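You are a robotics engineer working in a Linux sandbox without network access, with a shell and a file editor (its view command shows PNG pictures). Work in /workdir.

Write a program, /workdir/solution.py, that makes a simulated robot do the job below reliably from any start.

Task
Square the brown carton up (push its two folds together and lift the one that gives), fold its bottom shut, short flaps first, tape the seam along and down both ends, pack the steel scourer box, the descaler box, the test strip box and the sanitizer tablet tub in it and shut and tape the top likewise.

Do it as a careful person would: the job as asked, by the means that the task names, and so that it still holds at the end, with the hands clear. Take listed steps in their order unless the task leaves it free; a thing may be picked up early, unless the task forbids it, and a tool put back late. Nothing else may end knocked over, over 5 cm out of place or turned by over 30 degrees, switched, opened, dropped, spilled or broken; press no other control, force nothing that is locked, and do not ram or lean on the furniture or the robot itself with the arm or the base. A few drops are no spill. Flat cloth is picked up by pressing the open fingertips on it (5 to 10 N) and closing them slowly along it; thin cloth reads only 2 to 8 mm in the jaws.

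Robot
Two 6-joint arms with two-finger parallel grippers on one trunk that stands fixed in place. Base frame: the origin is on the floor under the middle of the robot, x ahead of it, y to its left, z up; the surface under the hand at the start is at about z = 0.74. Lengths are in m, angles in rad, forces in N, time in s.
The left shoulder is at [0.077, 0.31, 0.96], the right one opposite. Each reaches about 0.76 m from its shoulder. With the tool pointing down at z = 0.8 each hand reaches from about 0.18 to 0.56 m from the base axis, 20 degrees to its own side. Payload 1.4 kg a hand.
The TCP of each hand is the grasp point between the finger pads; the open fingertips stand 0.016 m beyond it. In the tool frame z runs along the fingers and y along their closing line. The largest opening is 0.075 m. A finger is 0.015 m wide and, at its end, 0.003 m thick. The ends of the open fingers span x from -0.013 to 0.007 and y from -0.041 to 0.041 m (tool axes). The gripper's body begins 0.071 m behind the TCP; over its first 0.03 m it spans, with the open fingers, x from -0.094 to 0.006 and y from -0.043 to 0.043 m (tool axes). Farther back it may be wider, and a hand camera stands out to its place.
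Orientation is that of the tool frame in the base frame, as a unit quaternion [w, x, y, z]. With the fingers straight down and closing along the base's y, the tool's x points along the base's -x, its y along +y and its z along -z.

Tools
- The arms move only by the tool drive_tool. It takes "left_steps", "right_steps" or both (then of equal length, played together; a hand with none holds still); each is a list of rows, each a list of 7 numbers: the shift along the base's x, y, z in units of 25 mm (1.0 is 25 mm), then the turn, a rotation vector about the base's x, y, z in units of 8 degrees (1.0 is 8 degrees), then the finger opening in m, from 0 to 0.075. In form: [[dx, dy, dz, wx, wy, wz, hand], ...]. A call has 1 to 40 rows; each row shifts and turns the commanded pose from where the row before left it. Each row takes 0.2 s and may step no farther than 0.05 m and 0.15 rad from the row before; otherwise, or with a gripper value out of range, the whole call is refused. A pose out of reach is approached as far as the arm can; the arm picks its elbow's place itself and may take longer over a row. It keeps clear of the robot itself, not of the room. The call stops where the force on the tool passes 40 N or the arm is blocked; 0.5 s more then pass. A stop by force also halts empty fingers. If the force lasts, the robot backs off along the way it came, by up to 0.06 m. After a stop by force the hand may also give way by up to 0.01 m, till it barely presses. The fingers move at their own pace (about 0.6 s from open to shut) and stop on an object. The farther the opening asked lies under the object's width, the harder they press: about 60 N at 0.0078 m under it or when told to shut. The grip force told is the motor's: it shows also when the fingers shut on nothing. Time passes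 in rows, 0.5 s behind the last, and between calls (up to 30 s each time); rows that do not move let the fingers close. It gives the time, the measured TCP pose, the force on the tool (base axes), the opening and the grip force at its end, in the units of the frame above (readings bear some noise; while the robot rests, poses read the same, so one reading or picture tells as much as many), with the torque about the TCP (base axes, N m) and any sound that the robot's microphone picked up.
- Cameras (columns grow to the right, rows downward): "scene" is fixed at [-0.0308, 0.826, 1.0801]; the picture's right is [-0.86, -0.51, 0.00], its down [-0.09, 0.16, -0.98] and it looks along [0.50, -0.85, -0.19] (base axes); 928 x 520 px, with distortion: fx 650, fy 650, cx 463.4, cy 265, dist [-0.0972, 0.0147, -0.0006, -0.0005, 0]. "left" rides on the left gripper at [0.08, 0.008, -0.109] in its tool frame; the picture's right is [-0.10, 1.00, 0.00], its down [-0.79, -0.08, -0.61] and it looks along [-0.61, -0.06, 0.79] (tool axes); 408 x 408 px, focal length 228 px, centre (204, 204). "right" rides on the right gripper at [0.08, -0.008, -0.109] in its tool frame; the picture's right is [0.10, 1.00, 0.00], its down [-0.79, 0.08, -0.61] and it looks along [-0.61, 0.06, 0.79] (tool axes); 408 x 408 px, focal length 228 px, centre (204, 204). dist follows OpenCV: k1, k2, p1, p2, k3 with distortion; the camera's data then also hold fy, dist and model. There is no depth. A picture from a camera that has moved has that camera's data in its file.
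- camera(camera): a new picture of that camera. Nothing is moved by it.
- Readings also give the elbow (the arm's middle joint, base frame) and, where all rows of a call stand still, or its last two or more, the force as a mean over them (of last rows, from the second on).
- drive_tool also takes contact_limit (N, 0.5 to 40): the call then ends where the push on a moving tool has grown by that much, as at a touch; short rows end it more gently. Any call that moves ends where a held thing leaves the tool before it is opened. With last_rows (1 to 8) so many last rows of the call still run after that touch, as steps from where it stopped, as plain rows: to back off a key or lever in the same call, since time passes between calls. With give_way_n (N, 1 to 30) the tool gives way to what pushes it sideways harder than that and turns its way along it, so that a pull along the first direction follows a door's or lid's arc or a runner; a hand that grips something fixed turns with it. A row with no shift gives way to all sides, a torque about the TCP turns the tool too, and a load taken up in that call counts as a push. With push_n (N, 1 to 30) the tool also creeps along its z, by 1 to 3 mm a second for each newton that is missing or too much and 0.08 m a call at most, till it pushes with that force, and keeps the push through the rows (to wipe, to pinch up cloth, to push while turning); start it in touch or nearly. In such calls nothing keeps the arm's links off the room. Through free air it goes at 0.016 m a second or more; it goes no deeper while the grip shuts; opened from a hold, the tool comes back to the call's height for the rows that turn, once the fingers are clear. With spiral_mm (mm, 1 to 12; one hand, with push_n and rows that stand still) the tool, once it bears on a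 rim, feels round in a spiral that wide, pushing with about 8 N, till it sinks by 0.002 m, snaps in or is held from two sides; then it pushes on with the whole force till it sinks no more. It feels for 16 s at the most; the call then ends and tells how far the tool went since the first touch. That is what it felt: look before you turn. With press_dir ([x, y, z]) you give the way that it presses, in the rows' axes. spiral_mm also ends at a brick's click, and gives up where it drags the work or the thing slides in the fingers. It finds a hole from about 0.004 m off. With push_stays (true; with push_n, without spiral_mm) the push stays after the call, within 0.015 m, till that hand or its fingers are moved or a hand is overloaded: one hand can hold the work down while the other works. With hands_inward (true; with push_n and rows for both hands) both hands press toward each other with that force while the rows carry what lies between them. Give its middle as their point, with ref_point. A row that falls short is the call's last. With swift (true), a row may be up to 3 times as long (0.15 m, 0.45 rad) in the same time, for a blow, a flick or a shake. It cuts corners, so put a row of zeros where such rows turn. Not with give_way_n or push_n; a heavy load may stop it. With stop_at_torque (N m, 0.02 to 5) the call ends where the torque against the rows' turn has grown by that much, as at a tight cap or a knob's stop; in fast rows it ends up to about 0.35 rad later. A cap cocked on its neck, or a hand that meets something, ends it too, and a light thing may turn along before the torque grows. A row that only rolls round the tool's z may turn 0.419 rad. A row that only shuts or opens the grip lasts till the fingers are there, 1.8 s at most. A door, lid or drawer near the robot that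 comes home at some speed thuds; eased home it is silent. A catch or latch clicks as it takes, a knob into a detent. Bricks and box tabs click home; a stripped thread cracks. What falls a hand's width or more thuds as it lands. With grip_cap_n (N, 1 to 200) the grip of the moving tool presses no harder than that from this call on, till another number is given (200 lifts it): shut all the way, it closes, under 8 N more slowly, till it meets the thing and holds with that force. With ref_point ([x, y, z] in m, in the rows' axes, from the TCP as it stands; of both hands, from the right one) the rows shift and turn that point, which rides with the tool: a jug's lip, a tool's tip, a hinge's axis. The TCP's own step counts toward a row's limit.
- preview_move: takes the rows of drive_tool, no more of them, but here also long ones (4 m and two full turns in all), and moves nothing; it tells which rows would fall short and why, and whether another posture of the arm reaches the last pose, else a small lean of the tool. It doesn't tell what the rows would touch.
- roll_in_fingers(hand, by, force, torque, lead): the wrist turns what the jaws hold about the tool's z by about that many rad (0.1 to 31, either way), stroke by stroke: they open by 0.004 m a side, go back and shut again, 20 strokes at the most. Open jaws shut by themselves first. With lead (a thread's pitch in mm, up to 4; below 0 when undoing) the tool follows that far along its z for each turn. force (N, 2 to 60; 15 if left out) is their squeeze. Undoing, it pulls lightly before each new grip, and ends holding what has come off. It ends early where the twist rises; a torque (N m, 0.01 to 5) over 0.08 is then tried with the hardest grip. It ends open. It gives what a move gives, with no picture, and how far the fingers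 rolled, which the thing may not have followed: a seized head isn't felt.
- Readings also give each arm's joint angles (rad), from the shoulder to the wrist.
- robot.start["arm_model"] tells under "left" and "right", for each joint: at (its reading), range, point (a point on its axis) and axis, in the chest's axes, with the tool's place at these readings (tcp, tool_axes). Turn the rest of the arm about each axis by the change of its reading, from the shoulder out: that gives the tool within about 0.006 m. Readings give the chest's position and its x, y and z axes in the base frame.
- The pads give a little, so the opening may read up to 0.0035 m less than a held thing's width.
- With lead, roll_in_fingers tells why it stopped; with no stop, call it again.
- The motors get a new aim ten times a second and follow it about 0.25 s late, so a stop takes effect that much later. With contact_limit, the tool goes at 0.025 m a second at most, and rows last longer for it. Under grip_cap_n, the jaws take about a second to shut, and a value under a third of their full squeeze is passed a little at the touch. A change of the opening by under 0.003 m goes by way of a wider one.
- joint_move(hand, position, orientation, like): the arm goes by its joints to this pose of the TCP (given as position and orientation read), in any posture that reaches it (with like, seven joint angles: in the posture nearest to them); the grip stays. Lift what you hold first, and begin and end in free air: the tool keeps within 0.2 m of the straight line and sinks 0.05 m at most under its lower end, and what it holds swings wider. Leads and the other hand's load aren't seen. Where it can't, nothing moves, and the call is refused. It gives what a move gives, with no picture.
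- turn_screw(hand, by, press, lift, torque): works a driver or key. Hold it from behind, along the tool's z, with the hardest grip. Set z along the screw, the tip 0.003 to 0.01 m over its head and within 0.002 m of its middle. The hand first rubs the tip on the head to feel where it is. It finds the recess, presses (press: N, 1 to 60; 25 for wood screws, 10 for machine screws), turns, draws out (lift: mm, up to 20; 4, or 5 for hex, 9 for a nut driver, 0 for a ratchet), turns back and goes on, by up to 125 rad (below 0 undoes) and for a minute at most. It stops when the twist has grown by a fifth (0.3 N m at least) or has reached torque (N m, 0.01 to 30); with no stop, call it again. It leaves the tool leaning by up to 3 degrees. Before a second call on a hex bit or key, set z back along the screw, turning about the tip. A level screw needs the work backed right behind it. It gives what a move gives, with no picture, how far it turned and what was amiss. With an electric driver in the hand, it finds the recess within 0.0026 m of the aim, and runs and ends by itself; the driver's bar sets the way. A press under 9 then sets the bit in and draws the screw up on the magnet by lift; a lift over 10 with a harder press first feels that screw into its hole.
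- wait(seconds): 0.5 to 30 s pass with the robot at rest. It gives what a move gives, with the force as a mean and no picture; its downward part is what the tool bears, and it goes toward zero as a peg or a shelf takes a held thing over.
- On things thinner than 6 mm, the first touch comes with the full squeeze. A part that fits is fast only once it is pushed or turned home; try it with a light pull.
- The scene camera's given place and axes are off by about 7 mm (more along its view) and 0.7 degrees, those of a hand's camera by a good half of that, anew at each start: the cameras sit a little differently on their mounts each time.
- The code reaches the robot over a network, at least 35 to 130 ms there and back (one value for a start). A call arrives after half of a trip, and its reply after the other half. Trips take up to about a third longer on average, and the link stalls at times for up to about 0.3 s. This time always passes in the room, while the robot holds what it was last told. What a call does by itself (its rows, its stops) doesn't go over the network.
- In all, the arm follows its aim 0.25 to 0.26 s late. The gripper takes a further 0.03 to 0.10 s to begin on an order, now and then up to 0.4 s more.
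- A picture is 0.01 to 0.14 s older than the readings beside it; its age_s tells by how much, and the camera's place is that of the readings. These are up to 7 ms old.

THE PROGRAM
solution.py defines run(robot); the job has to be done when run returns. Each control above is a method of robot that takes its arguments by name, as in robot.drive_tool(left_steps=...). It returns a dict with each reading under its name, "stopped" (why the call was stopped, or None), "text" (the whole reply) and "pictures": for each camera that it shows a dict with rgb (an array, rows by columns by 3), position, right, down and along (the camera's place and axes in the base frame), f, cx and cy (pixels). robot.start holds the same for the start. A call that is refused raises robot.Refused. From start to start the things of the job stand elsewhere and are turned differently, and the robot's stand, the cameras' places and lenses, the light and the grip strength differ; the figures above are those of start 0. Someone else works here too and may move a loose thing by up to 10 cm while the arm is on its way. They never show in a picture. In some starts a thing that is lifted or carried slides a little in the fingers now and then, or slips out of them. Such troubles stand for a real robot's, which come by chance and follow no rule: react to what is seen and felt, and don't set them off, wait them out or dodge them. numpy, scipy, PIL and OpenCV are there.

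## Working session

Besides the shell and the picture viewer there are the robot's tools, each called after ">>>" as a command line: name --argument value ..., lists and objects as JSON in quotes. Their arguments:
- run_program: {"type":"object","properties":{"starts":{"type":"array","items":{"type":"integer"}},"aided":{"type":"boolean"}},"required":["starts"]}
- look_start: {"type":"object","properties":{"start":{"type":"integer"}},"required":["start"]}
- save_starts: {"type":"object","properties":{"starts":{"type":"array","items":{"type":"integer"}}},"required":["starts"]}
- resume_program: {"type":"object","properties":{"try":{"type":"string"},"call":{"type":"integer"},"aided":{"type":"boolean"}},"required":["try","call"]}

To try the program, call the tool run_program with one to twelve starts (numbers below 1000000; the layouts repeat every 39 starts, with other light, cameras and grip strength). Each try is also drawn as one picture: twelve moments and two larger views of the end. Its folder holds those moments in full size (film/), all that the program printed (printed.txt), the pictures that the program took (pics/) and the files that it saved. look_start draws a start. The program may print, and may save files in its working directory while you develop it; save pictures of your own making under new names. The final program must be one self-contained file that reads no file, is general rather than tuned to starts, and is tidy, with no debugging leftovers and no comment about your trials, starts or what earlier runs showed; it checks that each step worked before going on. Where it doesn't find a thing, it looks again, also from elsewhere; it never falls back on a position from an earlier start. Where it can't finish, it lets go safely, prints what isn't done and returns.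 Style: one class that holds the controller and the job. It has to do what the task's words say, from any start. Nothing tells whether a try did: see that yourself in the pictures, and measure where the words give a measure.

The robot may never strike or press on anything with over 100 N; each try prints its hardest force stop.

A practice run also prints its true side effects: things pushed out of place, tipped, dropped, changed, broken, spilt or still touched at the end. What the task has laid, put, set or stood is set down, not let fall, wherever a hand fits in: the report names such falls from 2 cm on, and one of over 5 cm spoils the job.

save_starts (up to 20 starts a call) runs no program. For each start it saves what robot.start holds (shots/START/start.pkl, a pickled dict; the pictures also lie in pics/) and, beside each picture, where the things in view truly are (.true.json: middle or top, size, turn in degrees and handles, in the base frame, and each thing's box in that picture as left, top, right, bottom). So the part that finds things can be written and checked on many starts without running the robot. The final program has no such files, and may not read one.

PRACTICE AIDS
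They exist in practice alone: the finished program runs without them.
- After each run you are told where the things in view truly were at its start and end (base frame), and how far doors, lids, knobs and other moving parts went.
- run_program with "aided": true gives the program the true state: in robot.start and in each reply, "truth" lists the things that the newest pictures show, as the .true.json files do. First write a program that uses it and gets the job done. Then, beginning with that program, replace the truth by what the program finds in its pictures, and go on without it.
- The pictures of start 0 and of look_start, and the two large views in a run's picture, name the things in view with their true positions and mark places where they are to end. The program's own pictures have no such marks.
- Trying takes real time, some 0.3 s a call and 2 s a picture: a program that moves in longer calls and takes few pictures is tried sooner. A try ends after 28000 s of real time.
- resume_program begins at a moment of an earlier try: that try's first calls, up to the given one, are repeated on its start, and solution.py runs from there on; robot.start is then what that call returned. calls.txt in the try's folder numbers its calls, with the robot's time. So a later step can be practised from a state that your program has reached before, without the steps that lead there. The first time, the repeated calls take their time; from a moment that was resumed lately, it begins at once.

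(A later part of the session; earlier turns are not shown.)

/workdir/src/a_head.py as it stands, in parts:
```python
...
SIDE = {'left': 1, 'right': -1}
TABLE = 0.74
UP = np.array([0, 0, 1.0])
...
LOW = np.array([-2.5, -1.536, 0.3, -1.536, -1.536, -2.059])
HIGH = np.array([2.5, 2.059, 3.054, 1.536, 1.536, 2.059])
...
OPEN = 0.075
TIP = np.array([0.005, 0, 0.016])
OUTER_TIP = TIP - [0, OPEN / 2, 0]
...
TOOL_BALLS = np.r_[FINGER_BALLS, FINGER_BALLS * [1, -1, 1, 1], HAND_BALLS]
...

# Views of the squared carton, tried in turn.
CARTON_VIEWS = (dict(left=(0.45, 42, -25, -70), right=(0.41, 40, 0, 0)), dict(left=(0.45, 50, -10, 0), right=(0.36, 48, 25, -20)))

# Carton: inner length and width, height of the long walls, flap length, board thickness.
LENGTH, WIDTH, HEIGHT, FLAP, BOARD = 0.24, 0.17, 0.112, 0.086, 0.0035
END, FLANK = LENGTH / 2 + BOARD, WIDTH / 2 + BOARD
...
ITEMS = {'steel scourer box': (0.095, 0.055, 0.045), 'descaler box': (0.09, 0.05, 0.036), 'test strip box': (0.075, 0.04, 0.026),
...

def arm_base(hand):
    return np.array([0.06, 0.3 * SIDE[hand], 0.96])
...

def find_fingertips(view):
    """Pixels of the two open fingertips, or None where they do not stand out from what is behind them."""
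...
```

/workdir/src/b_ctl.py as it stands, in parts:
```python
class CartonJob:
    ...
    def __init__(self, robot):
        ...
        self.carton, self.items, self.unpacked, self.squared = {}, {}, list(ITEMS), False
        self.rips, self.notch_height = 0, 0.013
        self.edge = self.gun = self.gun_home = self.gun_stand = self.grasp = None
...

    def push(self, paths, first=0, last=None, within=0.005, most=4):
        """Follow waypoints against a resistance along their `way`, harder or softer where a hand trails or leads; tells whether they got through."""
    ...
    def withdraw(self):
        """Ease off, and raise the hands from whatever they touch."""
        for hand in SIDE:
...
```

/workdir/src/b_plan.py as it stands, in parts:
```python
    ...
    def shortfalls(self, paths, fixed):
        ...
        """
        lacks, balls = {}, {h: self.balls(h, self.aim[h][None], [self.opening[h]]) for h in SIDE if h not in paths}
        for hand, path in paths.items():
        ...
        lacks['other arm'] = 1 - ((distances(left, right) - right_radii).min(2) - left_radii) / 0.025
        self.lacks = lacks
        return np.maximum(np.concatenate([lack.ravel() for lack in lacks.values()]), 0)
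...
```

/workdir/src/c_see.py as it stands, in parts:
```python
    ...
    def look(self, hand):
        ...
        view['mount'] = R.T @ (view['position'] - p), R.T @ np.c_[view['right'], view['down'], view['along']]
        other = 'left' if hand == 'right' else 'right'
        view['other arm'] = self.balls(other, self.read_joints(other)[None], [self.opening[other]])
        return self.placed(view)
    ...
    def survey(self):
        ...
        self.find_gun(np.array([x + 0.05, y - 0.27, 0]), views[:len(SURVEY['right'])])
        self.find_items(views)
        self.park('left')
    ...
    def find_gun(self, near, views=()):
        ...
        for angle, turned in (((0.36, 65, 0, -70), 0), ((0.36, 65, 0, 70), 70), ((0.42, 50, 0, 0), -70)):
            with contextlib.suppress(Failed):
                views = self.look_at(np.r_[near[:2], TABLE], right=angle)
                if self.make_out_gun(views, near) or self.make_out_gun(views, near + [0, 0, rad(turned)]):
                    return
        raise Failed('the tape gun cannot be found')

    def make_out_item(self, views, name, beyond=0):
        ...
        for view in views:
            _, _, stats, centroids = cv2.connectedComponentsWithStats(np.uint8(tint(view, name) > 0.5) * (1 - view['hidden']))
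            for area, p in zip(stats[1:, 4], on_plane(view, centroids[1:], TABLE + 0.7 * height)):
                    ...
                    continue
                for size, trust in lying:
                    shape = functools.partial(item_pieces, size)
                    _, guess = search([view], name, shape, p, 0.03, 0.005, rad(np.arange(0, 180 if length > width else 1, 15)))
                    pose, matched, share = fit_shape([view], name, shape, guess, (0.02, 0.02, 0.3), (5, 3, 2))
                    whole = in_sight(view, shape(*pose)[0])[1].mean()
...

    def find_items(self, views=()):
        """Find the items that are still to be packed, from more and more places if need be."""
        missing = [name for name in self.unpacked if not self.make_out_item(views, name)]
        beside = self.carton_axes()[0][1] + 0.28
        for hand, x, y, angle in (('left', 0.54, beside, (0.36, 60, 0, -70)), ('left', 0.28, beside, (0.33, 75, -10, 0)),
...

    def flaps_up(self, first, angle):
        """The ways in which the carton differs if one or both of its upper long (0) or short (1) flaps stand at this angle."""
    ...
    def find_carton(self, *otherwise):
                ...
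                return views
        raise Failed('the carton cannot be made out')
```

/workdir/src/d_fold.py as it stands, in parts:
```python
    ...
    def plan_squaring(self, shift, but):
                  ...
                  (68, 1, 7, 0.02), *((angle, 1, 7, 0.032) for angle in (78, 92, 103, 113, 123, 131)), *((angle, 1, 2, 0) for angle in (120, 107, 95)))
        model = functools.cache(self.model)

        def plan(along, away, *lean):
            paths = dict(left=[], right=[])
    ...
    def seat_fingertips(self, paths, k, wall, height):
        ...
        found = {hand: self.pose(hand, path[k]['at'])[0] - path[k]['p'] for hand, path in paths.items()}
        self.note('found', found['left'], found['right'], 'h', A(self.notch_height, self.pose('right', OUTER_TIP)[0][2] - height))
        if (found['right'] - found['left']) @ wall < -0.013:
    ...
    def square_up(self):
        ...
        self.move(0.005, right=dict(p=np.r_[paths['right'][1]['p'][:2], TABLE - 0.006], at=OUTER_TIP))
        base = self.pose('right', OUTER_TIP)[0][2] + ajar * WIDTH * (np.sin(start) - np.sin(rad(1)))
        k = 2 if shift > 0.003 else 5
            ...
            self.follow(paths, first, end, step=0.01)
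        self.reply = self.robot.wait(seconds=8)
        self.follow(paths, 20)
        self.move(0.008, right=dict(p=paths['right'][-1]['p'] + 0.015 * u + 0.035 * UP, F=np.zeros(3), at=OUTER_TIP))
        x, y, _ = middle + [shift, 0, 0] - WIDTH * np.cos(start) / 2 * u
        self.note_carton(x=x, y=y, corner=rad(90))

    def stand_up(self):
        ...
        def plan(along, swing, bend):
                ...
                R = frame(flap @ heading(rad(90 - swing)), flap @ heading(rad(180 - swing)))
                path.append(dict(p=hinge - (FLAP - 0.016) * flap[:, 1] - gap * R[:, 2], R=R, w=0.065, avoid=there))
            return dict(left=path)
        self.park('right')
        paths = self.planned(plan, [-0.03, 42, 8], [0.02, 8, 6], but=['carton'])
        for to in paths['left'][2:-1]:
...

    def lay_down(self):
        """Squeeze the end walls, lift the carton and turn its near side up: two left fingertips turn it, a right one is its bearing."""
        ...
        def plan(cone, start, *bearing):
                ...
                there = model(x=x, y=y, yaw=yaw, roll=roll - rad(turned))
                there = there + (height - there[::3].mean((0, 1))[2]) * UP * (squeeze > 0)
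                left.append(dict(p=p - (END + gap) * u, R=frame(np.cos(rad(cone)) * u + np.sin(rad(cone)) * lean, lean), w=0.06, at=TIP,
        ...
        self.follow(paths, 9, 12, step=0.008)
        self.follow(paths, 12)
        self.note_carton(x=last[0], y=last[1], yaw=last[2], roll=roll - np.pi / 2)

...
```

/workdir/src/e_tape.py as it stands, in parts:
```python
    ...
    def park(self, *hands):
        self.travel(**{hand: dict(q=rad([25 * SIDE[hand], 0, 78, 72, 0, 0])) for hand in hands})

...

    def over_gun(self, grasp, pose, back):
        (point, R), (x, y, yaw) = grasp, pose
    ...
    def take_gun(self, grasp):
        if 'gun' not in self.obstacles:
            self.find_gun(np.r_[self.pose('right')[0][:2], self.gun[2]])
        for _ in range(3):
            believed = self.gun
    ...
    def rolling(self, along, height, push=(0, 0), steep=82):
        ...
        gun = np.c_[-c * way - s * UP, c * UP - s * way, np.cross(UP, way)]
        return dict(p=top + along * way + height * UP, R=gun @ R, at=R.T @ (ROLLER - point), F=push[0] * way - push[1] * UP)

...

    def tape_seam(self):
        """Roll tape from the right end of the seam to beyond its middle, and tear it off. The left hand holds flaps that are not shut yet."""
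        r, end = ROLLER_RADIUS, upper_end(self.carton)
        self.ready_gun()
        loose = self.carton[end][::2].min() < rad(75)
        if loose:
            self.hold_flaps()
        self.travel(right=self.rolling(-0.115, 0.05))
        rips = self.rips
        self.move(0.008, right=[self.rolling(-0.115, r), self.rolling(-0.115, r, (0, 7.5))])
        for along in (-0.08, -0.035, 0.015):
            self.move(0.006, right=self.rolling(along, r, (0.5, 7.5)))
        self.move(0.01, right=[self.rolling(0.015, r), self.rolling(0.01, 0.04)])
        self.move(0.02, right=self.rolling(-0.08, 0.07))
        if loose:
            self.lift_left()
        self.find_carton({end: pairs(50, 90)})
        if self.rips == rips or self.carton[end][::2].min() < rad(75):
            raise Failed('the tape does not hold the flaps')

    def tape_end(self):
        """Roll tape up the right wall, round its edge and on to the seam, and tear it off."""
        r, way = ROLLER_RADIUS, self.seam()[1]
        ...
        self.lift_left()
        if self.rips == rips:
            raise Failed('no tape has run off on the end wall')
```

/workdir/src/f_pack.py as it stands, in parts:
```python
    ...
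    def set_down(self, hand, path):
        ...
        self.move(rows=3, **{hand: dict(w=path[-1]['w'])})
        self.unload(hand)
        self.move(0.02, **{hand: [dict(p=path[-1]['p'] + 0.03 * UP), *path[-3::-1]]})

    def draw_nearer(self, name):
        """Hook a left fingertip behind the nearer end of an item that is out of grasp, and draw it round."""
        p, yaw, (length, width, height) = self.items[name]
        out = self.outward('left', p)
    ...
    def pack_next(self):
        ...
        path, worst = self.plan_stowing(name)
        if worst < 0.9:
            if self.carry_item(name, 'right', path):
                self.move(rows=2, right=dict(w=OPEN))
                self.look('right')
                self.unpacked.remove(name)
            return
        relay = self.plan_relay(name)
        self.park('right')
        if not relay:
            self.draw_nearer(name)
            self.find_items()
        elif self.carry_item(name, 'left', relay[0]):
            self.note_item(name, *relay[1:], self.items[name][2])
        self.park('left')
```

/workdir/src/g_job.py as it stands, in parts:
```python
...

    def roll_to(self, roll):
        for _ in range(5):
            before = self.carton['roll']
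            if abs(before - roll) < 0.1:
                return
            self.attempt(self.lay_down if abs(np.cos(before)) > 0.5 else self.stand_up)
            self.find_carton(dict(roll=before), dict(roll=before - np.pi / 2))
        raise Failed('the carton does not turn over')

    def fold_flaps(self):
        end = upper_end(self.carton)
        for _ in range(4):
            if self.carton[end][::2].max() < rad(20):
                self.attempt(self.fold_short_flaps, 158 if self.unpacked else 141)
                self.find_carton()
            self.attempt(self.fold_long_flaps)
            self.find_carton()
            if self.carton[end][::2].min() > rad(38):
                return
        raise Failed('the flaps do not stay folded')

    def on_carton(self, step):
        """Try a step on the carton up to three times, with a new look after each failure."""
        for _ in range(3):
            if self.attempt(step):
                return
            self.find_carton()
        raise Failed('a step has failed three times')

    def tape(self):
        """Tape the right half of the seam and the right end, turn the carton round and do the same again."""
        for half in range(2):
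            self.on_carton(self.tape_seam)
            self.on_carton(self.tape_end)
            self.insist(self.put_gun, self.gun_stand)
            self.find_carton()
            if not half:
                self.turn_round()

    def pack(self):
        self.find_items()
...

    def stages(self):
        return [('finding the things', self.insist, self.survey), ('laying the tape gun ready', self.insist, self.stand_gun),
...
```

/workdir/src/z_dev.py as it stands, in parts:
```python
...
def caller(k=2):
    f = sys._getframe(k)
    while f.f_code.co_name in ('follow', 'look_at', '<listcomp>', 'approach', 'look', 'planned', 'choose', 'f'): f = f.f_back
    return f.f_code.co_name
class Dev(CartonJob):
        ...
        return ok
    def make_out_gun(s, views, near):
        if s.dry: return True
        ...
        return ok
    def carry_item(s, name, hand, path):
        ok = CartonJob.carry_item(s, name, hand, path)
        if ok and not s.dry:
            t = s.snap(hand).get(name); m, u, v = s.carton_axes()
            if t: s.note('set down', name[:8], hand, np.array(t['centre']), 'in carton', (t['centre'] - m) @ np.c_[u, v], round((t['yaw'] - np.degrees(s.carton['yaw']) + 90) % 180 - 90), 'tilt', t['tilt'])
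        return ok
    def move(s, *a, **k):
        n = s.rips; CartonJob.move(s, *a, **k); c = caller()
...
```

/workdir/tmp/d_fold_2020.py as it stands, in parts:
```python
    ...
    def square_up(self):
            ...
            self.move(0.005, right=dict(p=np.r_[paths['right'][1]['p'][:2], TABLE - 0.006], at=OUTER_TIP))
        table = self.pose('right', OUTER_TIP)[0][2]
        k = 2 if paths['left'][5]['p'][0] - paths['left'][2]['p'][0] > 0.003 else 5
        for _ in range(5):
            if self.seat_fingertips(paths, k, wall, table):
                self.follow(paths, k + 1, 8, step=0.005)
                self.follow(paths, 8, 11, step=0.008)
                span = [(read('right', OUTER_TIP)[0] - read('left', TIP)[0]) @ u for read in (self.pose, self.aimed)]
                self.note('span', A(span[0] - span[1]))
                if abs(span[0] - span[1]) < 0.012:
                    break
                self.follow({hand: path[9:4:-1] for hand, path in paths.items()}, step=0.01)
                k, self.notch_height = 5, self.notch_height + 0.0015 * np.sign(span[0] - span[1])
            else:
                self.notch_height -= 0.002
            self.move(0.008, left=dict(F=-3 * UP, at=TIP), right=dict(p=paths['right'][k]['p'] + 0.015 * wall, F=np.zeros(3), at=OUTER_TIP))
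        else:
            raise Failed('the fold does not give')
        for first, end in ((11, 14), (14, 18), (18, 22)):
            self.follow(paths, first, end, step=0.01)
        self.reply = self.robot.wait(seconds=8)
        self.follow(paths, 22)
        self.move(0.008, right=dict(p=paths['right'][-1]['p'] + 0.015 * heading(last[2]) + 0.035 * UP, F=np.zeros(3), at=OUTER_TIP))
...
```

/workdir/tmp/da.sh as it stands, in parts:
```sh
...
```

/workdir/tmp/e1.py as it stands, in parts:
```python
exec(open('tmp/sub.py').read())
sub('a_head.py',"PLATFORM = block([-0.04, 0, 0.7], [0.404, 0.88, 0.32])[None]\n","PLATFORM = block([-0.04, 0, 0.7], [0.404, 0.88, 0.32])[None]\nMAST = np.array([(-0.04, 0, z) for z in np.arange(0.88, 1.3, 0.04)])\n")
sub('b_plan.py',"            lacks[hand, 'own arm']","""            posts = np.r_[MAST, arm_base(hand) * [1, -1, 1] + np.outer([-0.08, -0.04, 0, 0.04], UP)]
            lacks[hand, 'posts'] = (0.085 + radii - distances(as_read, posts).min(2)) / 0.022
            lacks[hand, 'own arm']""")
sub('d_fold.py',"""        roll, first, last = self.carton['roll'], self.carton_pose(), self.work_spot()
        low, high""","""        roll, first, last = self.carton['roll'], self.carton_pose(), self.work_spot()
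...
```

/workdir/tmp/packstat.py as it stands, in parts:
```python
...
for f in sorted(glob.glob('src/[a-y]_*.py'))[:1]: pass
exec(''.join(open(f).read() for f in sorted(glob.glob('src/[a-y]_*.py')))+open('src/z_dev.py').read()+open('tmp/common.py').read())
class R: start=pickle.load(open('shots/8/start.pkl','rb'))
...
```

View /workdir/tmp/o.png

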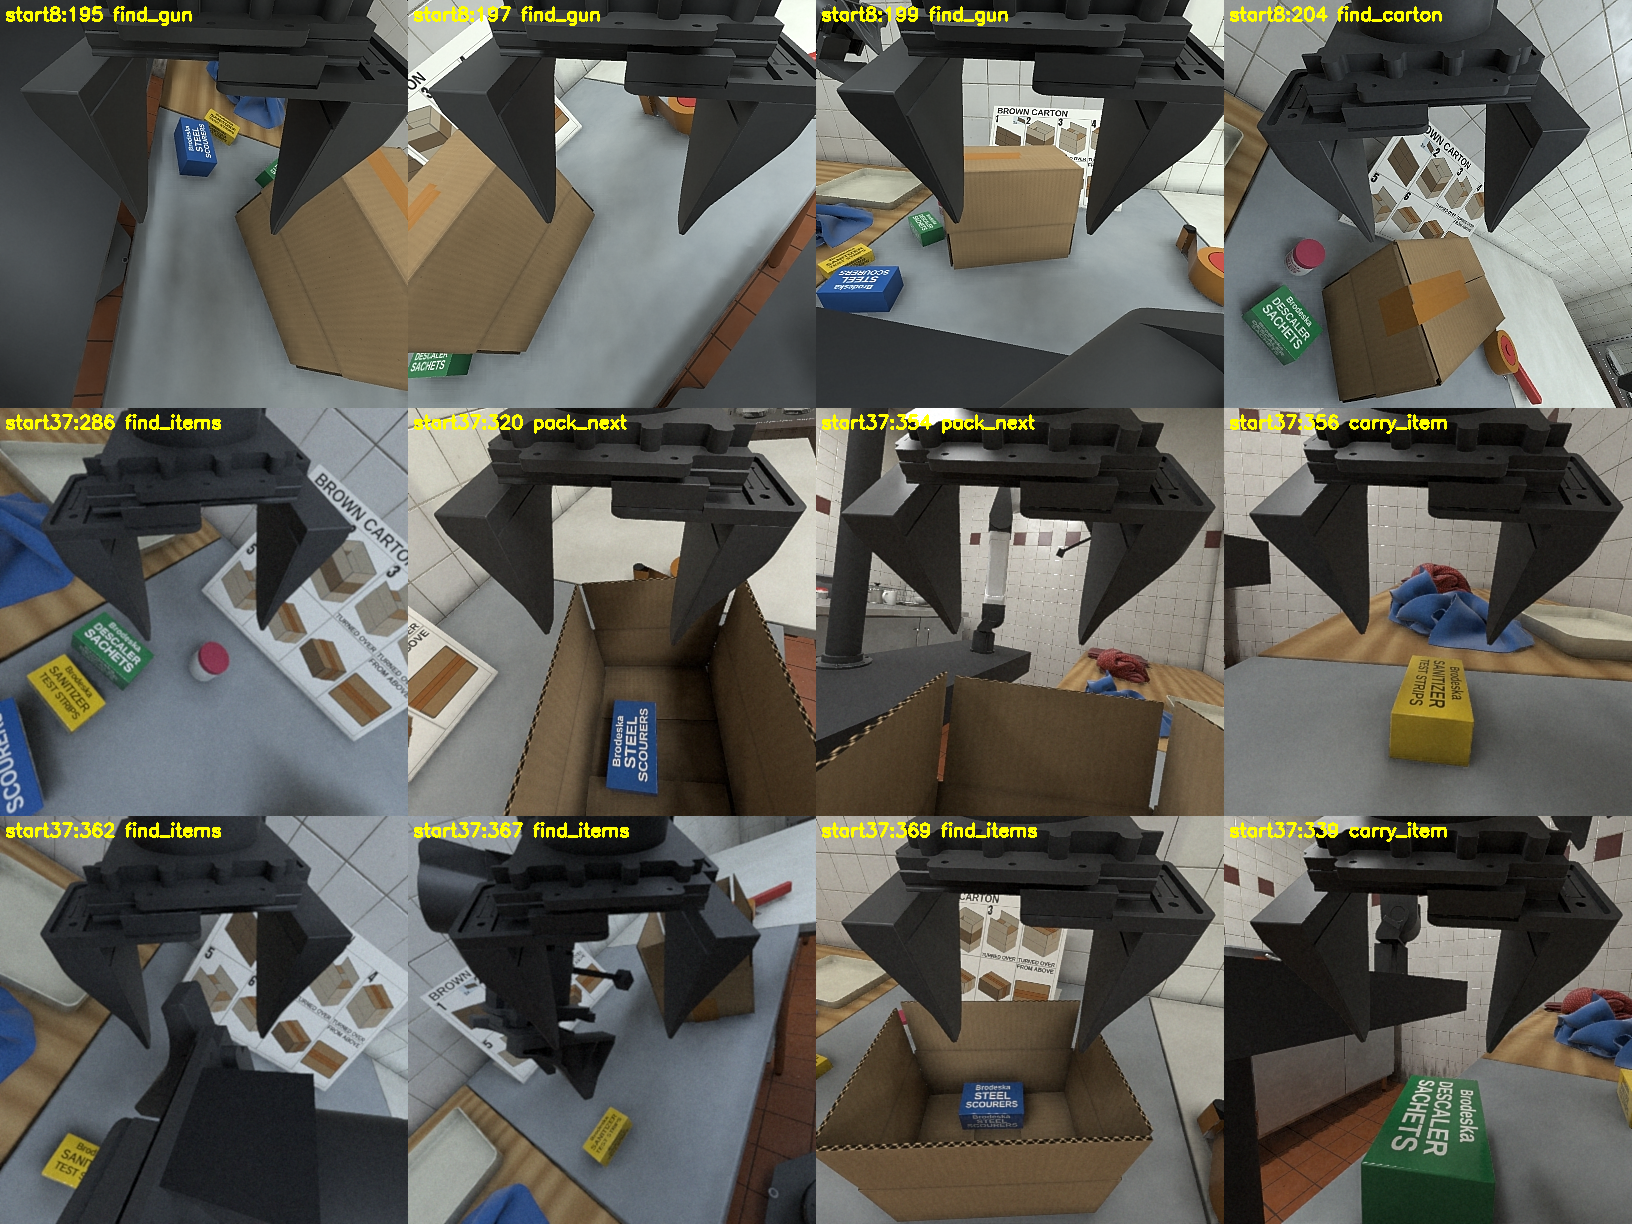

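```bash
cd /workdir; python3 - <<'E'
exec(open('tmp/sub.py').read())
# ---------------- perception
sub('a_head.py','def find_fingertips(','''def patches(view, name):
    """The places of the patches that have an item's colour and about its size, and how large a pixel is there."""
    length, width, height = ITEMS[name]
    _, _, stats, centroids = cv2.connectedComponentsWithStats(np.uint8(tint(view, name) > 0.5) * (1 - view['hidden']))
    for area, p in zip(stats[1:, 4], on_plane(view, centroids[1:], TABLE + 0.7 * height)):
        pixel = np.linalg.norm(p - view['eye'][0]) / view['f']
        if 0.25 < area * pixel ** 2 / (length * width) < 4 and pixel < 0.003 and 0.1 < p[0] < 0.9:
            yield p, pixel


def shows_tape(views, points, across):
    """Whether these points of the carton are taped: tape is about twice as strongly coloured as the card beside it."""
    taped = np.zeros(len(points), bool)
    for view in views:
        strength = cv2.GaussianBlur(np.abs(view['chroma']), (0, 0), 1.5)
        on, beside = (sum(sample(strength, project(view, points + side * across)) for side in (off, -off)) for off in (0.011, 0.055))
        taped |= (on > 1.4 * beside) & in_sight(view, points)[1]
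    return taped


def find_fingertips(''')
between('c_see.py',"            _, _, stats, centroids","                for size, trust in lying:",'''            for p, pixel in patches(view, name):
                moved = np.linalg.norm((p - noted[0])[:2]) if noted else np.inf
                if gaps(p[None], gun_slabs(*self.gun)) < 0.03 or beyond and moved > 0.15:
                    continue
''')
sub('c_see.py',"(0.02, 0.02, 0.3), (5, 3, 2))","(0.02, 0.02, 0.3), np.array([5, 3, 2]) * max(1, 0.001 / pixel), sway=1)")
between('c_see.py',"    def find_items(","        beside =",'''    def find_items(self, names, views=()):
        """Find these items, from more and more places if need be."""
        missing = [name for name in names if not self.make_out_item(views, name)]
''')
sub('c_see.py',"""                with contextlib.suppress(Failed):
                    views = self.look_at(np.array([x, y, TABLE]), **{hand: angle})
                    missing = [name for name in missing if not self.make_out_item(views, name)]
""","""                with contextlib.suppress(Failed):
                    self.park(other(hand))
                    views = self.look_at(np.array([x, y, TABLE]), **{hand: angle})
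                    seen = [name for name in self.unpacked if self.make_out_item(views, name, beyond=0.02 * (name not in missing))]
                    missing = [name for name in missing if name not in seen]
""")
sub('c_see.py',"self.find_items(views)","self.find_items(ITEMS, views)")
sub('c_see.py',"""        other = 'left' if hand == 'right' else 'right'
        view['other arm'] = self.balls(other, self.read_joints(other)[None], [self.opening[other]])""","""        view['other arm'] = self.balls(other(hand), self.read_joints(other(hand))[None], [self.opening[other(hand)]])""")
sub('a_head.py','def arm_base(','''def other(hand):
    return 'left' if hand == 'right' else 'right'


def arm_base(''')
between('c_see.py',"    def flaps_up(","        raise Failed('the carton cannot be made out')",'''    def foldings(self, long, short):
        """The ways in which the long and the short upper flaps may stand at these angles."""
        return [{upper_end(self.carton): rad(angles)} for angles in itertools.product(long, short, long, short)]

    def find_carton(self, *otherwise):
        """Look at the carton with each free hand, and at what else shows."""
        hands, views = [hand for hand in SIDE if not len(self.held[hand])], []
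        for angles in CARTON_VIEWS:
            with contextlib.suppress(Failed):
                views += self.look_at(self.model().mean((0, 1)), **{hand: angles[hand] for hand in hands})
                if self.make_out_carton(views, otherwise):
                    for name in self.unpacked:
                        self.make_out_item(views, name, beyond=0.03)
                    return views
''')
s=open('src/c_see.py').read()
s+='''
    def find_tape(self):
        """Look at the shut carton; tells which places of its seam are taped, from right to left. Without tape the flaps stand ajar."""
        views = self.find_carton(*self.foldings([52, 90], [90]))
        top, way = self.seam()
        taped = shows_tape(views, top + np.outer(np.linspace(-0.095, 0.095, 11), way), np.cross(UP, way))
        self.note_carton(**{upper_end(self.carton): pairs(90 if taped.sum() > 2 else 52, 90)})
        return taped

    def find_packed(self):
        """Look into the carton from above, and strike off the items that are in it."""
        middle, u, v = self.carton_axes()
        view, = self.look_at(np.r_[middle[:2], TABLE + 0.03], right=INSIDE_VIEW)
        for name in self.unpacked[:]:
            if any((np.abs((p - middle) @ np.c_[u, v]) < [END, FLANK]).all() for p, _ in patches(view, name)):
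                self.unpacked.remove(name)
                self.obstacles.pop(name, None)
'''
open('src/c_see.py','w').write(s)
sub('a_head.py',"# Views of the squared carton, tried in turn.\n","# Views of the squared carton, tried in turn, of its inside and of its right end.\n")
sub('a_head.py',"\n# Carton: inner length","INSIDE_VIEW, END_VIEW = (0.33, 88, 0, 0), (0.25, 45, 60, 0)\n\n# Carton: inner length")
# ---------------- control
sub('b_ctl.py',"    def push(self, paths","""    def persist(self, paths, k, step):
        \"\"\"Go on to waypoint k, and take that up again if a jolt stops it.\"\"\"
        for _ in range(2):
            with contextlib.suppress(Failed):
                return self.follow(paths, k, k + 1, step)
        self.follow(paths, k, k + 1, step)

    def push(self, paths""")
sub('b_ctl.py',"""                self.unload(hand)
        with""","""                self.unload(hand)
        if self.grasp and 'gun' not in self.obstacles and not len(self.held['right']):
            point, R = self.grasp
            p, tool = self.pose('right', -R.T @ point)
            self.note_gun(np.r_[p[:2], np.arctan2(*(tool @ R[0])[1::-1])])
        with""")
sub('b_ctl.py','"""Ease off, and raise the hands from whatever they touch."""','"""Note what has slipped out, ease off, and raise the hands from whatever they touch."""')
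sub('b_ctl.py',"self.rips, self.notch_height = 0, 0.013","self.rips, self.notch_height, self.aside = 0, 0.013, 0")
between('b_plan.py',"        lacks, balls = {}","        self.lacks",'''        lacks, balls = {}, {}
        for hand in SIDE:
            path = paths.get(hand) or [dict(q=self.aim[hand])]
            a = self.postures(hand, path)
            centres, radii, keep = self.balls(hand, a, [to.get('w', self.opening[hand]) for to in path])
            p, _, (shoulder, elbow, *_) = forward(hand, a)
            as_read = centres - (self.place(hand, a)[0] - p)[:, None]
            balls[hand] = centres, as_read, radii
            if hand not in paths:
                continue
            room, wanted = gaps(centres, fixed), np.maximum(keep, [[to.get('spare', -1)] for to in path])
            if 'avoid' in path[0]:
                blocks = [to.get('avoid', path[0]['avoid']) for to in path]
                room = np.minimum(room, gaps(centres, np.array([np.resize(b, (max(map(len, blocks)), 8, 3)) for b in blocks])))
            own = np.stack([shoulder + f * (elbow - shoulder) for f in np.linspace(0, 1, 7)] + [shoulder - 0.05 * UP, shoulder - 0.1 * UP], 1)
            lacks[hand, 'joints'] = np.c_[np.maximum(LOW + 0.16 - a, a + 0.16 - HIGH) / 0.15, (0.8 - a[:, 2]) / 0.4]
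            lacks[hand, 'things'] = (wanted + radii - room) / np.maximum(wanted, 0.008)
            lacks[hand, 'platform'] = (0.027 + radii - gaps(as_read, PLATFORM)) / 0.015
            posts = np.r_[MAST, arm_base(other(hand)) + np.outer([-0.08, -0.04, 0, 0.04], UP)]
            lacks[hand, 'posts'] = (0.085 + radii - distances(as_read, posts).min(2)) / 0.022
            lacks[hand, 'own arm'] = (0.09 - (distances(as_read, own).min(2) - radii)[:, :len(TOOL_BALLS)].min(1)) / 0.028
            lacks[hand, 'jumps'] = np.abs(np.diff(a, axis=0)) - (9 if 'apart' in path[0] else 1.2)
        (*left, left_radii), (*right, right_radii) = balls.values()
        lacks['other arm'] = (0.028 + left_radii - (np.minimum(*map(distances, left, right)) - right_radii).min(2)) / 0.026
''')
# ---------------- folding
between('d_fold.py',"        base = self.pose('right', OUTER_TIP)","        self.reply = self.robot.wait(seconds=8)",'''        table = self.pose('right', OUTER_TIP)[0][2]
        k, height = 2 if shift > 0.003 else 5, WIDTH * np.sin(start) if ajar else self.notch_height
        for _ in range(5):
            if self.seat_fingertips(paths, k, wall, table + height):
                self.follow(paths, k + 1, 8, step=0.005)
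                self.follow(paths, 8, 11, step=0.008)
                span = np.subtract(*[(read('right', OUTER_TIP)[0] - read('left', TIP)[0]) @ u for read in (self.pose, self.aimed)])
                self.note('span', A(span))
                if abs(span) < 0.012:
                    break
                self.follow({hand: path[9:4:-1] for hand, path in paths.items()}, step=0.01)
                k, height = 5, height + (0.003 if ajar else 0.0015) * np.sign(span)
            else:
                height -= 0.005 if ajar else 0.002
            self.notch_height = self.notch_height if ajar else height
            self.move(0.008, left=dict(F=-4 * UP, at=TIP), right=dict(p=paths['right'][k]['p'] + 0.015 * wall, F=np.zeros(3), at=OUTER_TIP))
        else:
            raise Failed('the fold does not give')
        for k in range(11, 20):
            self.persist(paths, k, step=0.01)
''')
sub('d_fold.py',"A(self.notch_height, self.pose('right', OUTER_TIP)[0][2] - height)","A(height, self.pose('right', OUTER_TIP)[0][2] - height)")
sub('d_fold.py',"path.append(dict(p=hinge - (FLAP - 0.016) * flap[:, 1] - gap * R[:, 2], R=R, w=0.065, avoid=there))","path.append(dict(p=hinge - (FLAP - 0.016) * (flap if tilt else axes)[:, 1] - gap * R[:, 2], R=R, w=0.065 if tilt else OPEN, avoid=there))")
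sub('d_fold.py',"[-0.03, 42, 8], [0.02, 8, 6]","[-0.03, 42, 15], [0.02, 8, 5]")
between('d_fold.py',"    def lay_down(self):","        model = functools.cache(self.model)\n\n        def plan(cone",'''    def carry_carton(self, tipping):
        """Squeeze the end walls and slide the carton to the work spot, or lift it and turn its near side up on the way.

        Two left fingertips turn it, a right one is its bearing.
        """
        roll, first, last = self.carton['roll'], self.carton_pose(), self.work_spot()
        low, high = self.carton_axes()[0][2], TABLE + 0.185
        down = self.model(roll=roll - np.pi / 2)[::3].mean((0, 1))[2]
        if tipping:
            last += 0.06 * heading(last[2] + np.pi / 2)
            way = ((low + 0.03, 0, 0), (high - 0.015, 0.1, 15), (high, 0.5, 45), (high - 0.005, 1, 75), (down + 0.02, 1, 90))
        else:
            low = down = max(low, TABLE + 0.085)
            way = [(low + 0.004, share, 0) for share in np.linspace(0, 1, 5)]
        #        height, share of the way, turn, gap, squeeze
        stages = ((low + 0.06, 0, 0, 0.04, 0), (low, 0, 0, 0.02, 0), (low, 0, 0, 0, 0), (low, 0, 0, 0, 8), *((*stage, 0, 8) for stage in way),
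                  *((down, 1, 90 * tipping, *grip) for grip in ((0, 8), (0, 0), (0.025, 0))), (down + 0.04, 1, 75 * tipping, 0.05, 0))
''')
sub('d_fold.py',"* UP * (squeeze > 0)","* UP * (squeeze > 0) * tipping")
sub('d_fold.py',"""        self.follow(paths, 12)
        self.note_carton(x=last[0], y=last[1], yaw=last[2], roll=roll - np.pi / 2)""","""        self.follow(paths, 12)
        self.note_carton(x=last[0], y=last[1], yaw=last[2], roll=roll - np.pi / 2 * tipping)""")
sub('d_fold.py',"""        self.reply = self.robot.wait(seconds=8)
        self.follow(paths, 8)
""","""        self.reply = self.robot.wait(seconds=8)
        short = max(self.pose(hand, TIP)[0][2] - self.aimed(hand, TIP)[0][2] for hand in SIDE)
        self.follow(paths, 8)
        if short > 0.025:
            raise Failed('a short flap does not go down')
""")
# ---------------- taping
sub('e_tape.py',"""        if 'gun' not in self.obstacles:
            self.find_gun(np.r_[self.pose('right')[0][:2], self.gun[2]])
""","")
sub('e_tape.py',"""            if 'gun' not in self.obstacles:
                self.put_gun(self.gun_stand)
""","""            if not self.gun_is_at(self.gun_stand, 0.04):
                self.put_gun(self.gun_stand)
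""")
sub('e_tape.py',"    def over_gun(","""    def gun_is_at(self, pose, within):
        return np.linalg.norm((self.gun - pose)[:2]) < within and np.cos(self.gun[2] - pose[2]) > np.cos(rad(13))

    def over_gun(""")
sub('e_tape.py',"p=top + along * way + height * UP, R=gun @ R","p=top + along * way + height * UP + (0.002 + self.aside) * gun[:, 2], R=gun @ R")
between('e_tape.py',"    def tape_seam(self):","    def tape_end(",'''    def tape_seam(self):
        """Roll tape from the right end of the seam to beyond its middle, and tear it off. The left hand holds flaps that are not shut yet."""
        self.ready_gun()
        loose = self.carton[upper_end(self.carton)][::2].min() < rad(75)
        if loose:
            self.hold_flaps()
        self.travel(right=self.rolling(-0.115, 0.05))
        self.move(0.008, right=[self.rolling(-0.115, ROLLER_RADIUS), self.rolling(-0.115, ROLLER_RADIUS, (0, 8))])
        for along in (-0.08, -0.035, 0.018):
            self.move(0.006, right=self.rolling(along, ROLLER_RADIUS, (0.5, 8)))
        self.move(0.01, right=[self.rolling(0.018, ROLLER_RADIUS), self.rolling(0.013, 0.04)])
        self.move(0.02, right=self.rolling(-0.08, 0.07))
        if loose:
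            self.lift_left()
        if not self.find_tape()[:6].all():
            raise Failed('tape is missing on the seam')

''')
between('e_tape.py',"        if self.rips == rips:\n            raise Failed('no tape has run off",None,'''        if self.rips == rips:
            raise Failed('no tape has run off on the end wall')
        self.put_gun(self.gun_stand)
        views = self.look_at(self.seam()[0] - END * way - 0.03 * UP, right=END_VIEW)
        self.find_carton()
        top, way = self.seam()
        if not shows_tape(views, top - END * way - np.outer([0.015, 0.028, 0.041], UP), np.cross(UP, way)).all():
            raise Failed('tape is missing on the end wall')
''')
sub('e_tape.py','''"""Roll tape up the right wall, round its edge and on to the seam, and tear it off."""''','''"""Roll tape up the right wall, round its edge and on to the seam, tear it off and lay the gun aside."""''')
# ---------------- packing
between('f_pack.py',"        if worst < 0.9:\n            if self.carry_item(name, 'right'",None,'''        if worst < 0.9:
            if self.carry_item(name, 'right', path):
                self.find_carton()
                self.find_packed()
                if name in self.unpacked:
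                    raise Failed(f'the {name} is not in the carton')
            return
        relay = self.plan_relay(name)
        self.park('right')
        if not relay:
            self.draw_nearer(name)
            self.find_items([name])
        elif self.carry_item(name, 'left', relay[0]):
            self.note_item(name, *relay[1:], self.items[name][2])
        self.park('left')
''')
sub('e_tape.py',"""        self.travel(**{hand: dict(q=rad([25 * SIDE[hand], 0, 78, 72, 0, 0])) for hand in hands})""","""        goals = {hand: rad([25 * SIDE[hand], 0, 78, 72, 0, 0]) for hand in hands}
        if not all(np.allclose(self.aim[hand], q) for hand, q in goals.items()):
            self.travel(**{hand: dict(q=q) for hand, q in goals.items()})""")
# ---------------- job
between('g_job.py',"    def roll_to(self","    def stages(",'''    def roll_to(self, roll):
        for _ in range(6):
            before = self.carton['roll']
            if abs(before - roll) < 0.1:
                return
            if abs(np.cos(before)) > 0.5:
                self.attempt(self.carry_carton, True)
            elif self.carton['corner'] < rad(75):
                self.square()
            else:
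                self.attempt(self.stand_up)
            self.find_carton(dict(roll=before), dict(roll=before - np.pi / 2))
        raise Failed('the carton does not turn over')

    def centre_carton(self):
        """Slide the carton back if it has wandered off the work spot."""
        off = self.carton_pose() - self.work_spot()
        if np.linalg.norm(off[:2]) > 0.035 or abs(off[2]) > rad(14):
            self.attempt(self.carry_carton, False)
            self.find_carton()

    def fold_flaps(self):
        end = upper_end(self.carton)
        for _ in range(6):
            if self.carton[end][::2].max() < rad(18):
                folded = self.attempt(self.fold_short_flaps, 158 if self.unpacked else 141)
                self.find_carton(*self.foldings([0], [10, 90]))
                if not folded:
                    continue
            self.centre_carton()
            self.attempt(self.fold_long_flaps)
            self.find_carton(*self.foldings([5, 28, 52], [90]))
            if self.carton[end][::2].min() > rad(40):
                return
        raise Failed('the flaps do not stay folded')

    def make_stick(self, step):
        """Run a taping step until the tape is there. A gun that sits askew in the fingers misses the seam: aim beside it, then take it anew."""
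        for usual in (self.aside, 0):
            for self.aside in (usual, usual + 0.012, usual - 0.012):
                if self.attempt(step):
                    return
                self.find_tape()
            self.insist(self.put_gun, self.gun_stand)
        raise Failed('the tape does not stick')

    def tape(self):
        """Tape the right half of the seam and the right end, turn the carton round and do the same again."""
        for half in range(2):
            self.centre_carton()
            self.aside = 0
            self.make_stick(self.tape_seam)
            self.make_stick(self.tape_end)
            if not half:
                self.turn_round()

    def pack(self):
        self.centre_carton()
        self.find_items(self.unpacked)
        for _ in range(20):
            if not self.unpacked:
                return
            self.park('left')
            if not self.attempt(self.pack_next):
                self.find_carton()
                self.find_packed()
                self.find_items(self.unpacked[:1])
        raise Failed(f'the {self.unpacked[0]} cannot be packed')

    def return_gun(self):
        for _ in range(3):
            self.insist(self.put_gun, self.gun_home)
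            self.move(rows=2, right=dict(w=OPEN))
            self.find_gun(self.gun_home, [self.look('right')])
            if self.gun_is_at(self.gun_home, 0.025):
                return self.park(*SIDE)
        raise Failed('the tape gun does not come to lie in its place')

''')
E
cat tmp/dryall.py
```

```text
exec(open('/workdir/tmp/hd.py').read())
# dryall.py first last layouts...
first,last=map(int,sys.argv[1:3]); ks=list(map(int,sys.argv[3:]))
if len(ks)==1: LOG=sys.stdout
class D(Dev):
    def attempt(s,step,*a): step(*a); return True
    def draw_nearer(s,name):
        Dev.draw_nearer(s,name); print('(draw',name[:4],end=') ')
        p,yaw,sz=s.items[name]; o=s.outward('left',p); rel=(yaw-np.arctan2(o[1],o[0])+np.pi/2)%np.pi-np.pi/2; s.note_item(name,p-.03*o,yaw-np.sign(rel)*rad(35),sz)
for k in ks:
    j=dryjob(k,D); t=time.time(); j.worst={}; print(k,end=' ')
    try:
        if first>2:
            j.chain(1,2); j.squared=True; x,y,yaw=j.work_spot(); j.note_carton(x=x,y=y,yaw=yaw,corner=np.pi/2,roll=-np.pi if first<7 else -2*np.pi,bottom=pairs(0,0) if first<5 else pairs(90,90))
            if first==6: j.note_carton(roll=-np.pi)
            if first>7: j.unpacked=[]; [j.obstacles.pop(n) for n in ITEMS]
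        j.chain(first,last); out='ok'
    except Failed as e: out=f'FAIL {j.stage}: {e} '+str([f.name for f in traceback.extract_tb(e.__traceback__)][2:])
    print(out,'spot',mm([j.carton['x'],j.carton['y']]),dg(j.carton['yaw']),'%.0fs sim %.0f'%(time.time()-t,j.robot.t),*[f'| {n} {w:.1f} {y}' for n,(w,y) in j.worst.items() if w>.7],flush=True)
```

```bash
cd /workdir; python3 - <<'E'
exec(open('tmp/sub.py').read())
sub('z_dev.py',"    def make_out_gun(","""    def find_tape(s):
        t = CartonJob.find_tape(s); s.note('tape', ''.join('#' if x else '.' for x in t)); return t
    def find_packed(s):
        if s.dry: m, u, v = s.carton_axes(); s.look_at(np.r_[m[:2], TABLE + 0.03], right=INSIDE_VIEW); s.unpacked.pop(0); return
        CartonJob.find_packed(s); m, u, v = s.carton_axes()
        s.note('inside: unpacked', [n[:4] for n in s.unpacked], *[x for n, t in s.things().items() if n in ITEMS and n not in s.unpacked for x in (n[:4], (t['centre'] - m) @ np.c_[u, v], mm(t['centre'][2] - TABLE), t['tilt'])])
    def make_out_gun(""")
sub('z_dev.py',"""    def carry_item(s, name, hand, path):
        ok = CartonJob.carry_item(s, name, hand, path)
        if ok and not s.dry:
            t = s.snap(hand).get(name); m, u, v = s.carton_axes()
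            if t: s.note('set down', name[:8], hand, np.array(t['centre']), 'in carton', (t['centre'] - m) @ np.c_[u, v], round((t['yaw'] - np.degrees(s.carton['yaw']) + 90) % 180 - 90), 'tilt', t['tilt'])
        return ok
""","")
sub('z_dev.py',"('follow', 'look_at',","('follow', 'persist', 'look_at',")
s=open('tmp/dryall.py').read()
s=s.replace("class D(Dev):","def shows_tape(views,points,across): return np.ones(len(points),bool)\nclass D(Dev):")
s=s.replace("j.chain(first,last); out='ok'","if os.environ.get('OFF'): j.note_carton(x=j.carton['x']+.055,y=j.carton['y']+.02,yaw=j.carton['yaw']+.1)\n        j.chain(first,last); out='ok'")
s=s.replace("    def attempt(s,step,*a)","    def look_at(s,*a,**k):\n        try: return Dev.look_at(s,*a,**k)\n        except Failed: print('(no look',k,end=') '); raise\n    def attempt(s,step,*a)")
open('tmp/dryall.py','w').write(s)
E
time tmp/da.sh 1 11 0 2 11 13 29 37 8 16; OFF=1 tmp/da.sh 4 6 5 19;  OFF=1 tmp/da.sh 8 9 25 32
```

```text
0 ok spot [399, -200] -74 48s sim 874
2 ok spot [390, -200] -74 38s sim 810
11 ok spot [399, -200] -74 46s sim 877
13 FAIL turning its bottom up: there is no room for the arms ['roll_to', 'attempt', 'stand_up', 'planned'] spot [353, -185] -74 3s sim 74 | stand_up 1.5 l posts [0, 43] 1.5; l platform [1, 18] 1.0
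29 ok spot [399, -200] -74 44s sim 841
37 ok spot [390, -200] -74 39s sim 852
8 ok spot [390, -200] -74 41s sim 847
16 ok spot [413, -226] -74 53s sim 872
5 == 1 laying the tape gun ready
CK 2 9 t=17
== 4 folding its bottom shut
   9 plan fold_short_flaps 31.8 -0.747 -3.48 73.1 41.2 39.2 23.8 -57.3 18.1 79 -28.3 -13.6 | 0.16 0.8s 
   14 plan carry_carton 31.2 50 30.7 -45 14.9 35 -45 0 | 0.01 0.3s 
   21 plan fold_long_flaps -0.0256 12 -18.4 -39.2 39.3 -20.5 29.7 44.2 -60.8 3.16 42.1 -37.4 40.5 | 0.06 6.5s 
CK 5 34 t=90
== 5 taping its bottom
   53 tape ###########
   76 plan turn_round 44.2 -37.2 -64.9 47.6 -5.71 10.3 31.3 27.3 -0.119 53.9 23 55.9 | 0.17 3.7s 
   79 plan turn_round 49.6 -15.3 -51.3 49.1 -26.3 -12.8 49.5 36.4 17.3 49.9 6.99 56.3 | 0.25 0.5s 
   94 tape ###########
CK 6 117 t=286
ok spot [396, -181] -78 18s sim 286
19 == 1 laying the tape gun ready
CK 2 9 t=17
== 4 folding its bottom shut
   9 plan fold_short_flaps 32.9 -6.43 -12.5 70.7 44.3 41.3 24.4 -63.4 22.9 79.1 -34.1 -15.8 | 0.29 1.1s 
   14 plan carry_carton 31.2 50 30.7 -45 14.9 35 -45 0 | 0.01 0.3s 
   21 plan fold_long_flaps -0.0248 14.2 -22.4 -25.7 40 -23 30.1 44.2 -60.5 3.8 42.4 -38.1 40.4 | 0.04 6.4s 
CK 5 34 t=92
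== 5 taping its bottom
   53 tape ###########
   76 plan turn_round 48.2 -30.4 -60.2 46.3 -6.75 4.47 34.1 25.2 -2.97 51.9 26.8 57.4 | 0.18 3.9s 
   79 plan turn_round 49.6 -13.6 -50.9 49 -21.1 -13.5 49.5 39.8 16.6 50.4 9.78 58 | 0.25 0.4s 
   94 tape ###########
CK 6 117 t=288
ok spot [390, -200] -74 18s sim 288
25 == 1 laying the tape gun ready
CK 2 9 t=21
== 8 folding its top shut
   9 plan fold_short_flaps 34.1 0.789 -2.75 71.8 4.42 -15.5 34.9 -32.4 -6.4 71.6 -27.3 -16 | 0.03 0.7s 
   14 plan carry_carton 31.7 50 35.6 -37.5 -8.87 35 -45 0 | 0.19 0.3s 
   21 plan fold_long_flaps -0.026 19 -32.7 12.8 44.3 -25.1 -15.1 45 -53.3 -8.94 44.3 -30.9 -20.2 | 0.04 0.9s 
CK 9 34 t=96
ok spot [386, -195] -75 4s sim 96
32 == 1 laying the tape gun ready
CK 2 9 t=17
== 8 folding its top shut
   9 plan fold_short_flaps 34 0.763 -2.52 71.1 4.49 -14.8 33.9 -33.7 -6.6 70.8 -29.2 -11 | 0.03 0.7s 
   14 plan carry_carton 31.7 50 36.1 -37.2 -7.94 35 -45 0 | 0.19 0.3s 
   21 plan fold_long_flaps -0.0281 18.2 -33 15.9 46.1 -22 -19.9 45.1 -54.3 -7.45 45.9 -31 -19 | 0.05 0.9s 
CK 9 34 t=91
ok spot [390, -200] -74 4s sim 91
real	2m58.934s
user	5m9.454s
sys	0m0.880s
```

```bash
cd /workdir; cat > tmp/q.py <<'E'
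exec(open('/workdir/tmp/ds.py').read())
# item fits at close range
for run in ('066_start37','066_start29'):
    j=ckjob(run,1)
    for v in views(run):
        if v['tag'] not in ('carry_item','find_items'): continue
        j.placed(v); j.items=dict(v['items']); j.gun=v['gunpose']; out=[]
        for name in ITEMS:
            t=v['truth'].get(name)
            if not t or name not in j.items or np.linalg.norm(j.items[name][0][:2]-t['centre'][:2])>.12: continue
            if v['tag']=='carry_item' and np.linalg.norm(v['eye'][0]-t['centre'])>.25: continue
            ok=j.make_out_item([v],name); p,yaw,size=j.items[name]
            out+=[name[:4],ok]+([mm(p[:2]-t['centre'][:2]),round((np.degrees(yaw)-t['yaw']+90)%180-90),'SIDE'*(size!=ITEMS[name])] if ok else [])
        print(run,v['n'],v['tag'],*out)
E
python3 tmp/q.py
```

```text
066_start37 24 find_items desc True [2, 0] 1  test True [3, 1] 0  sani True [2, 0] 61 
066_start37 26 find_items desc True [2, -3] 0  test True [4, 0] -1  sani False
066_start37 286 find_items stee True [2, 1] 0  desc True [4, 0] -1  test True [4, 2] 0  sani True [3, 0] 61 
066_start37 290 carry_item stee True [1, 0] -1  test True [1, 0] -1 
066_start37 305 carry_item stee True [5, 0] 0 
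066_start37 323 carry_item desc True [2, -5] -2  test True [1, -5] -1 
066_start37 339 carry_item desc True [4, 3] 0 
066_start37 356 carry_item test True [8, 2] 0 
066_start37 362 find_items test False
066_start37 367 find_items test True [8, 1] -1 
066_start37 369 find_items test False sani False
066_start29 235 find_items stee False desc True [0, 4] 0  test True [-1, 4] 0  sani True [-1, 5] -55 
066_start29 237 find_items stee True [-1, 5] -1  desc True [2, 3] -1  test True [0, 4] 0  sani True [-2, 3] -55 
066_start29 240 carry_item stee True [0, 6] -1  test True [2, 5] 0 
066_start29 256 carry_item desc True [4, 8] 0  test True [2, 9] 1  sani True [3, 7] -55 
066_start29 273 carry_item test True [4, 6] 0 
066_start29 290 carry_item sani True [0, 4] -55 
066_start29 296 find_items sani True [-3, 4] -55 
066_start29 299 carry_item sani True [-1, 2] -55 
066_start29 305 find_items sani True [-2, 4] -55 
066_start29 308 carry_item sani True [-1, 3] -55 
066_start29 324 carry_item sani True [0, 5] -40 
```

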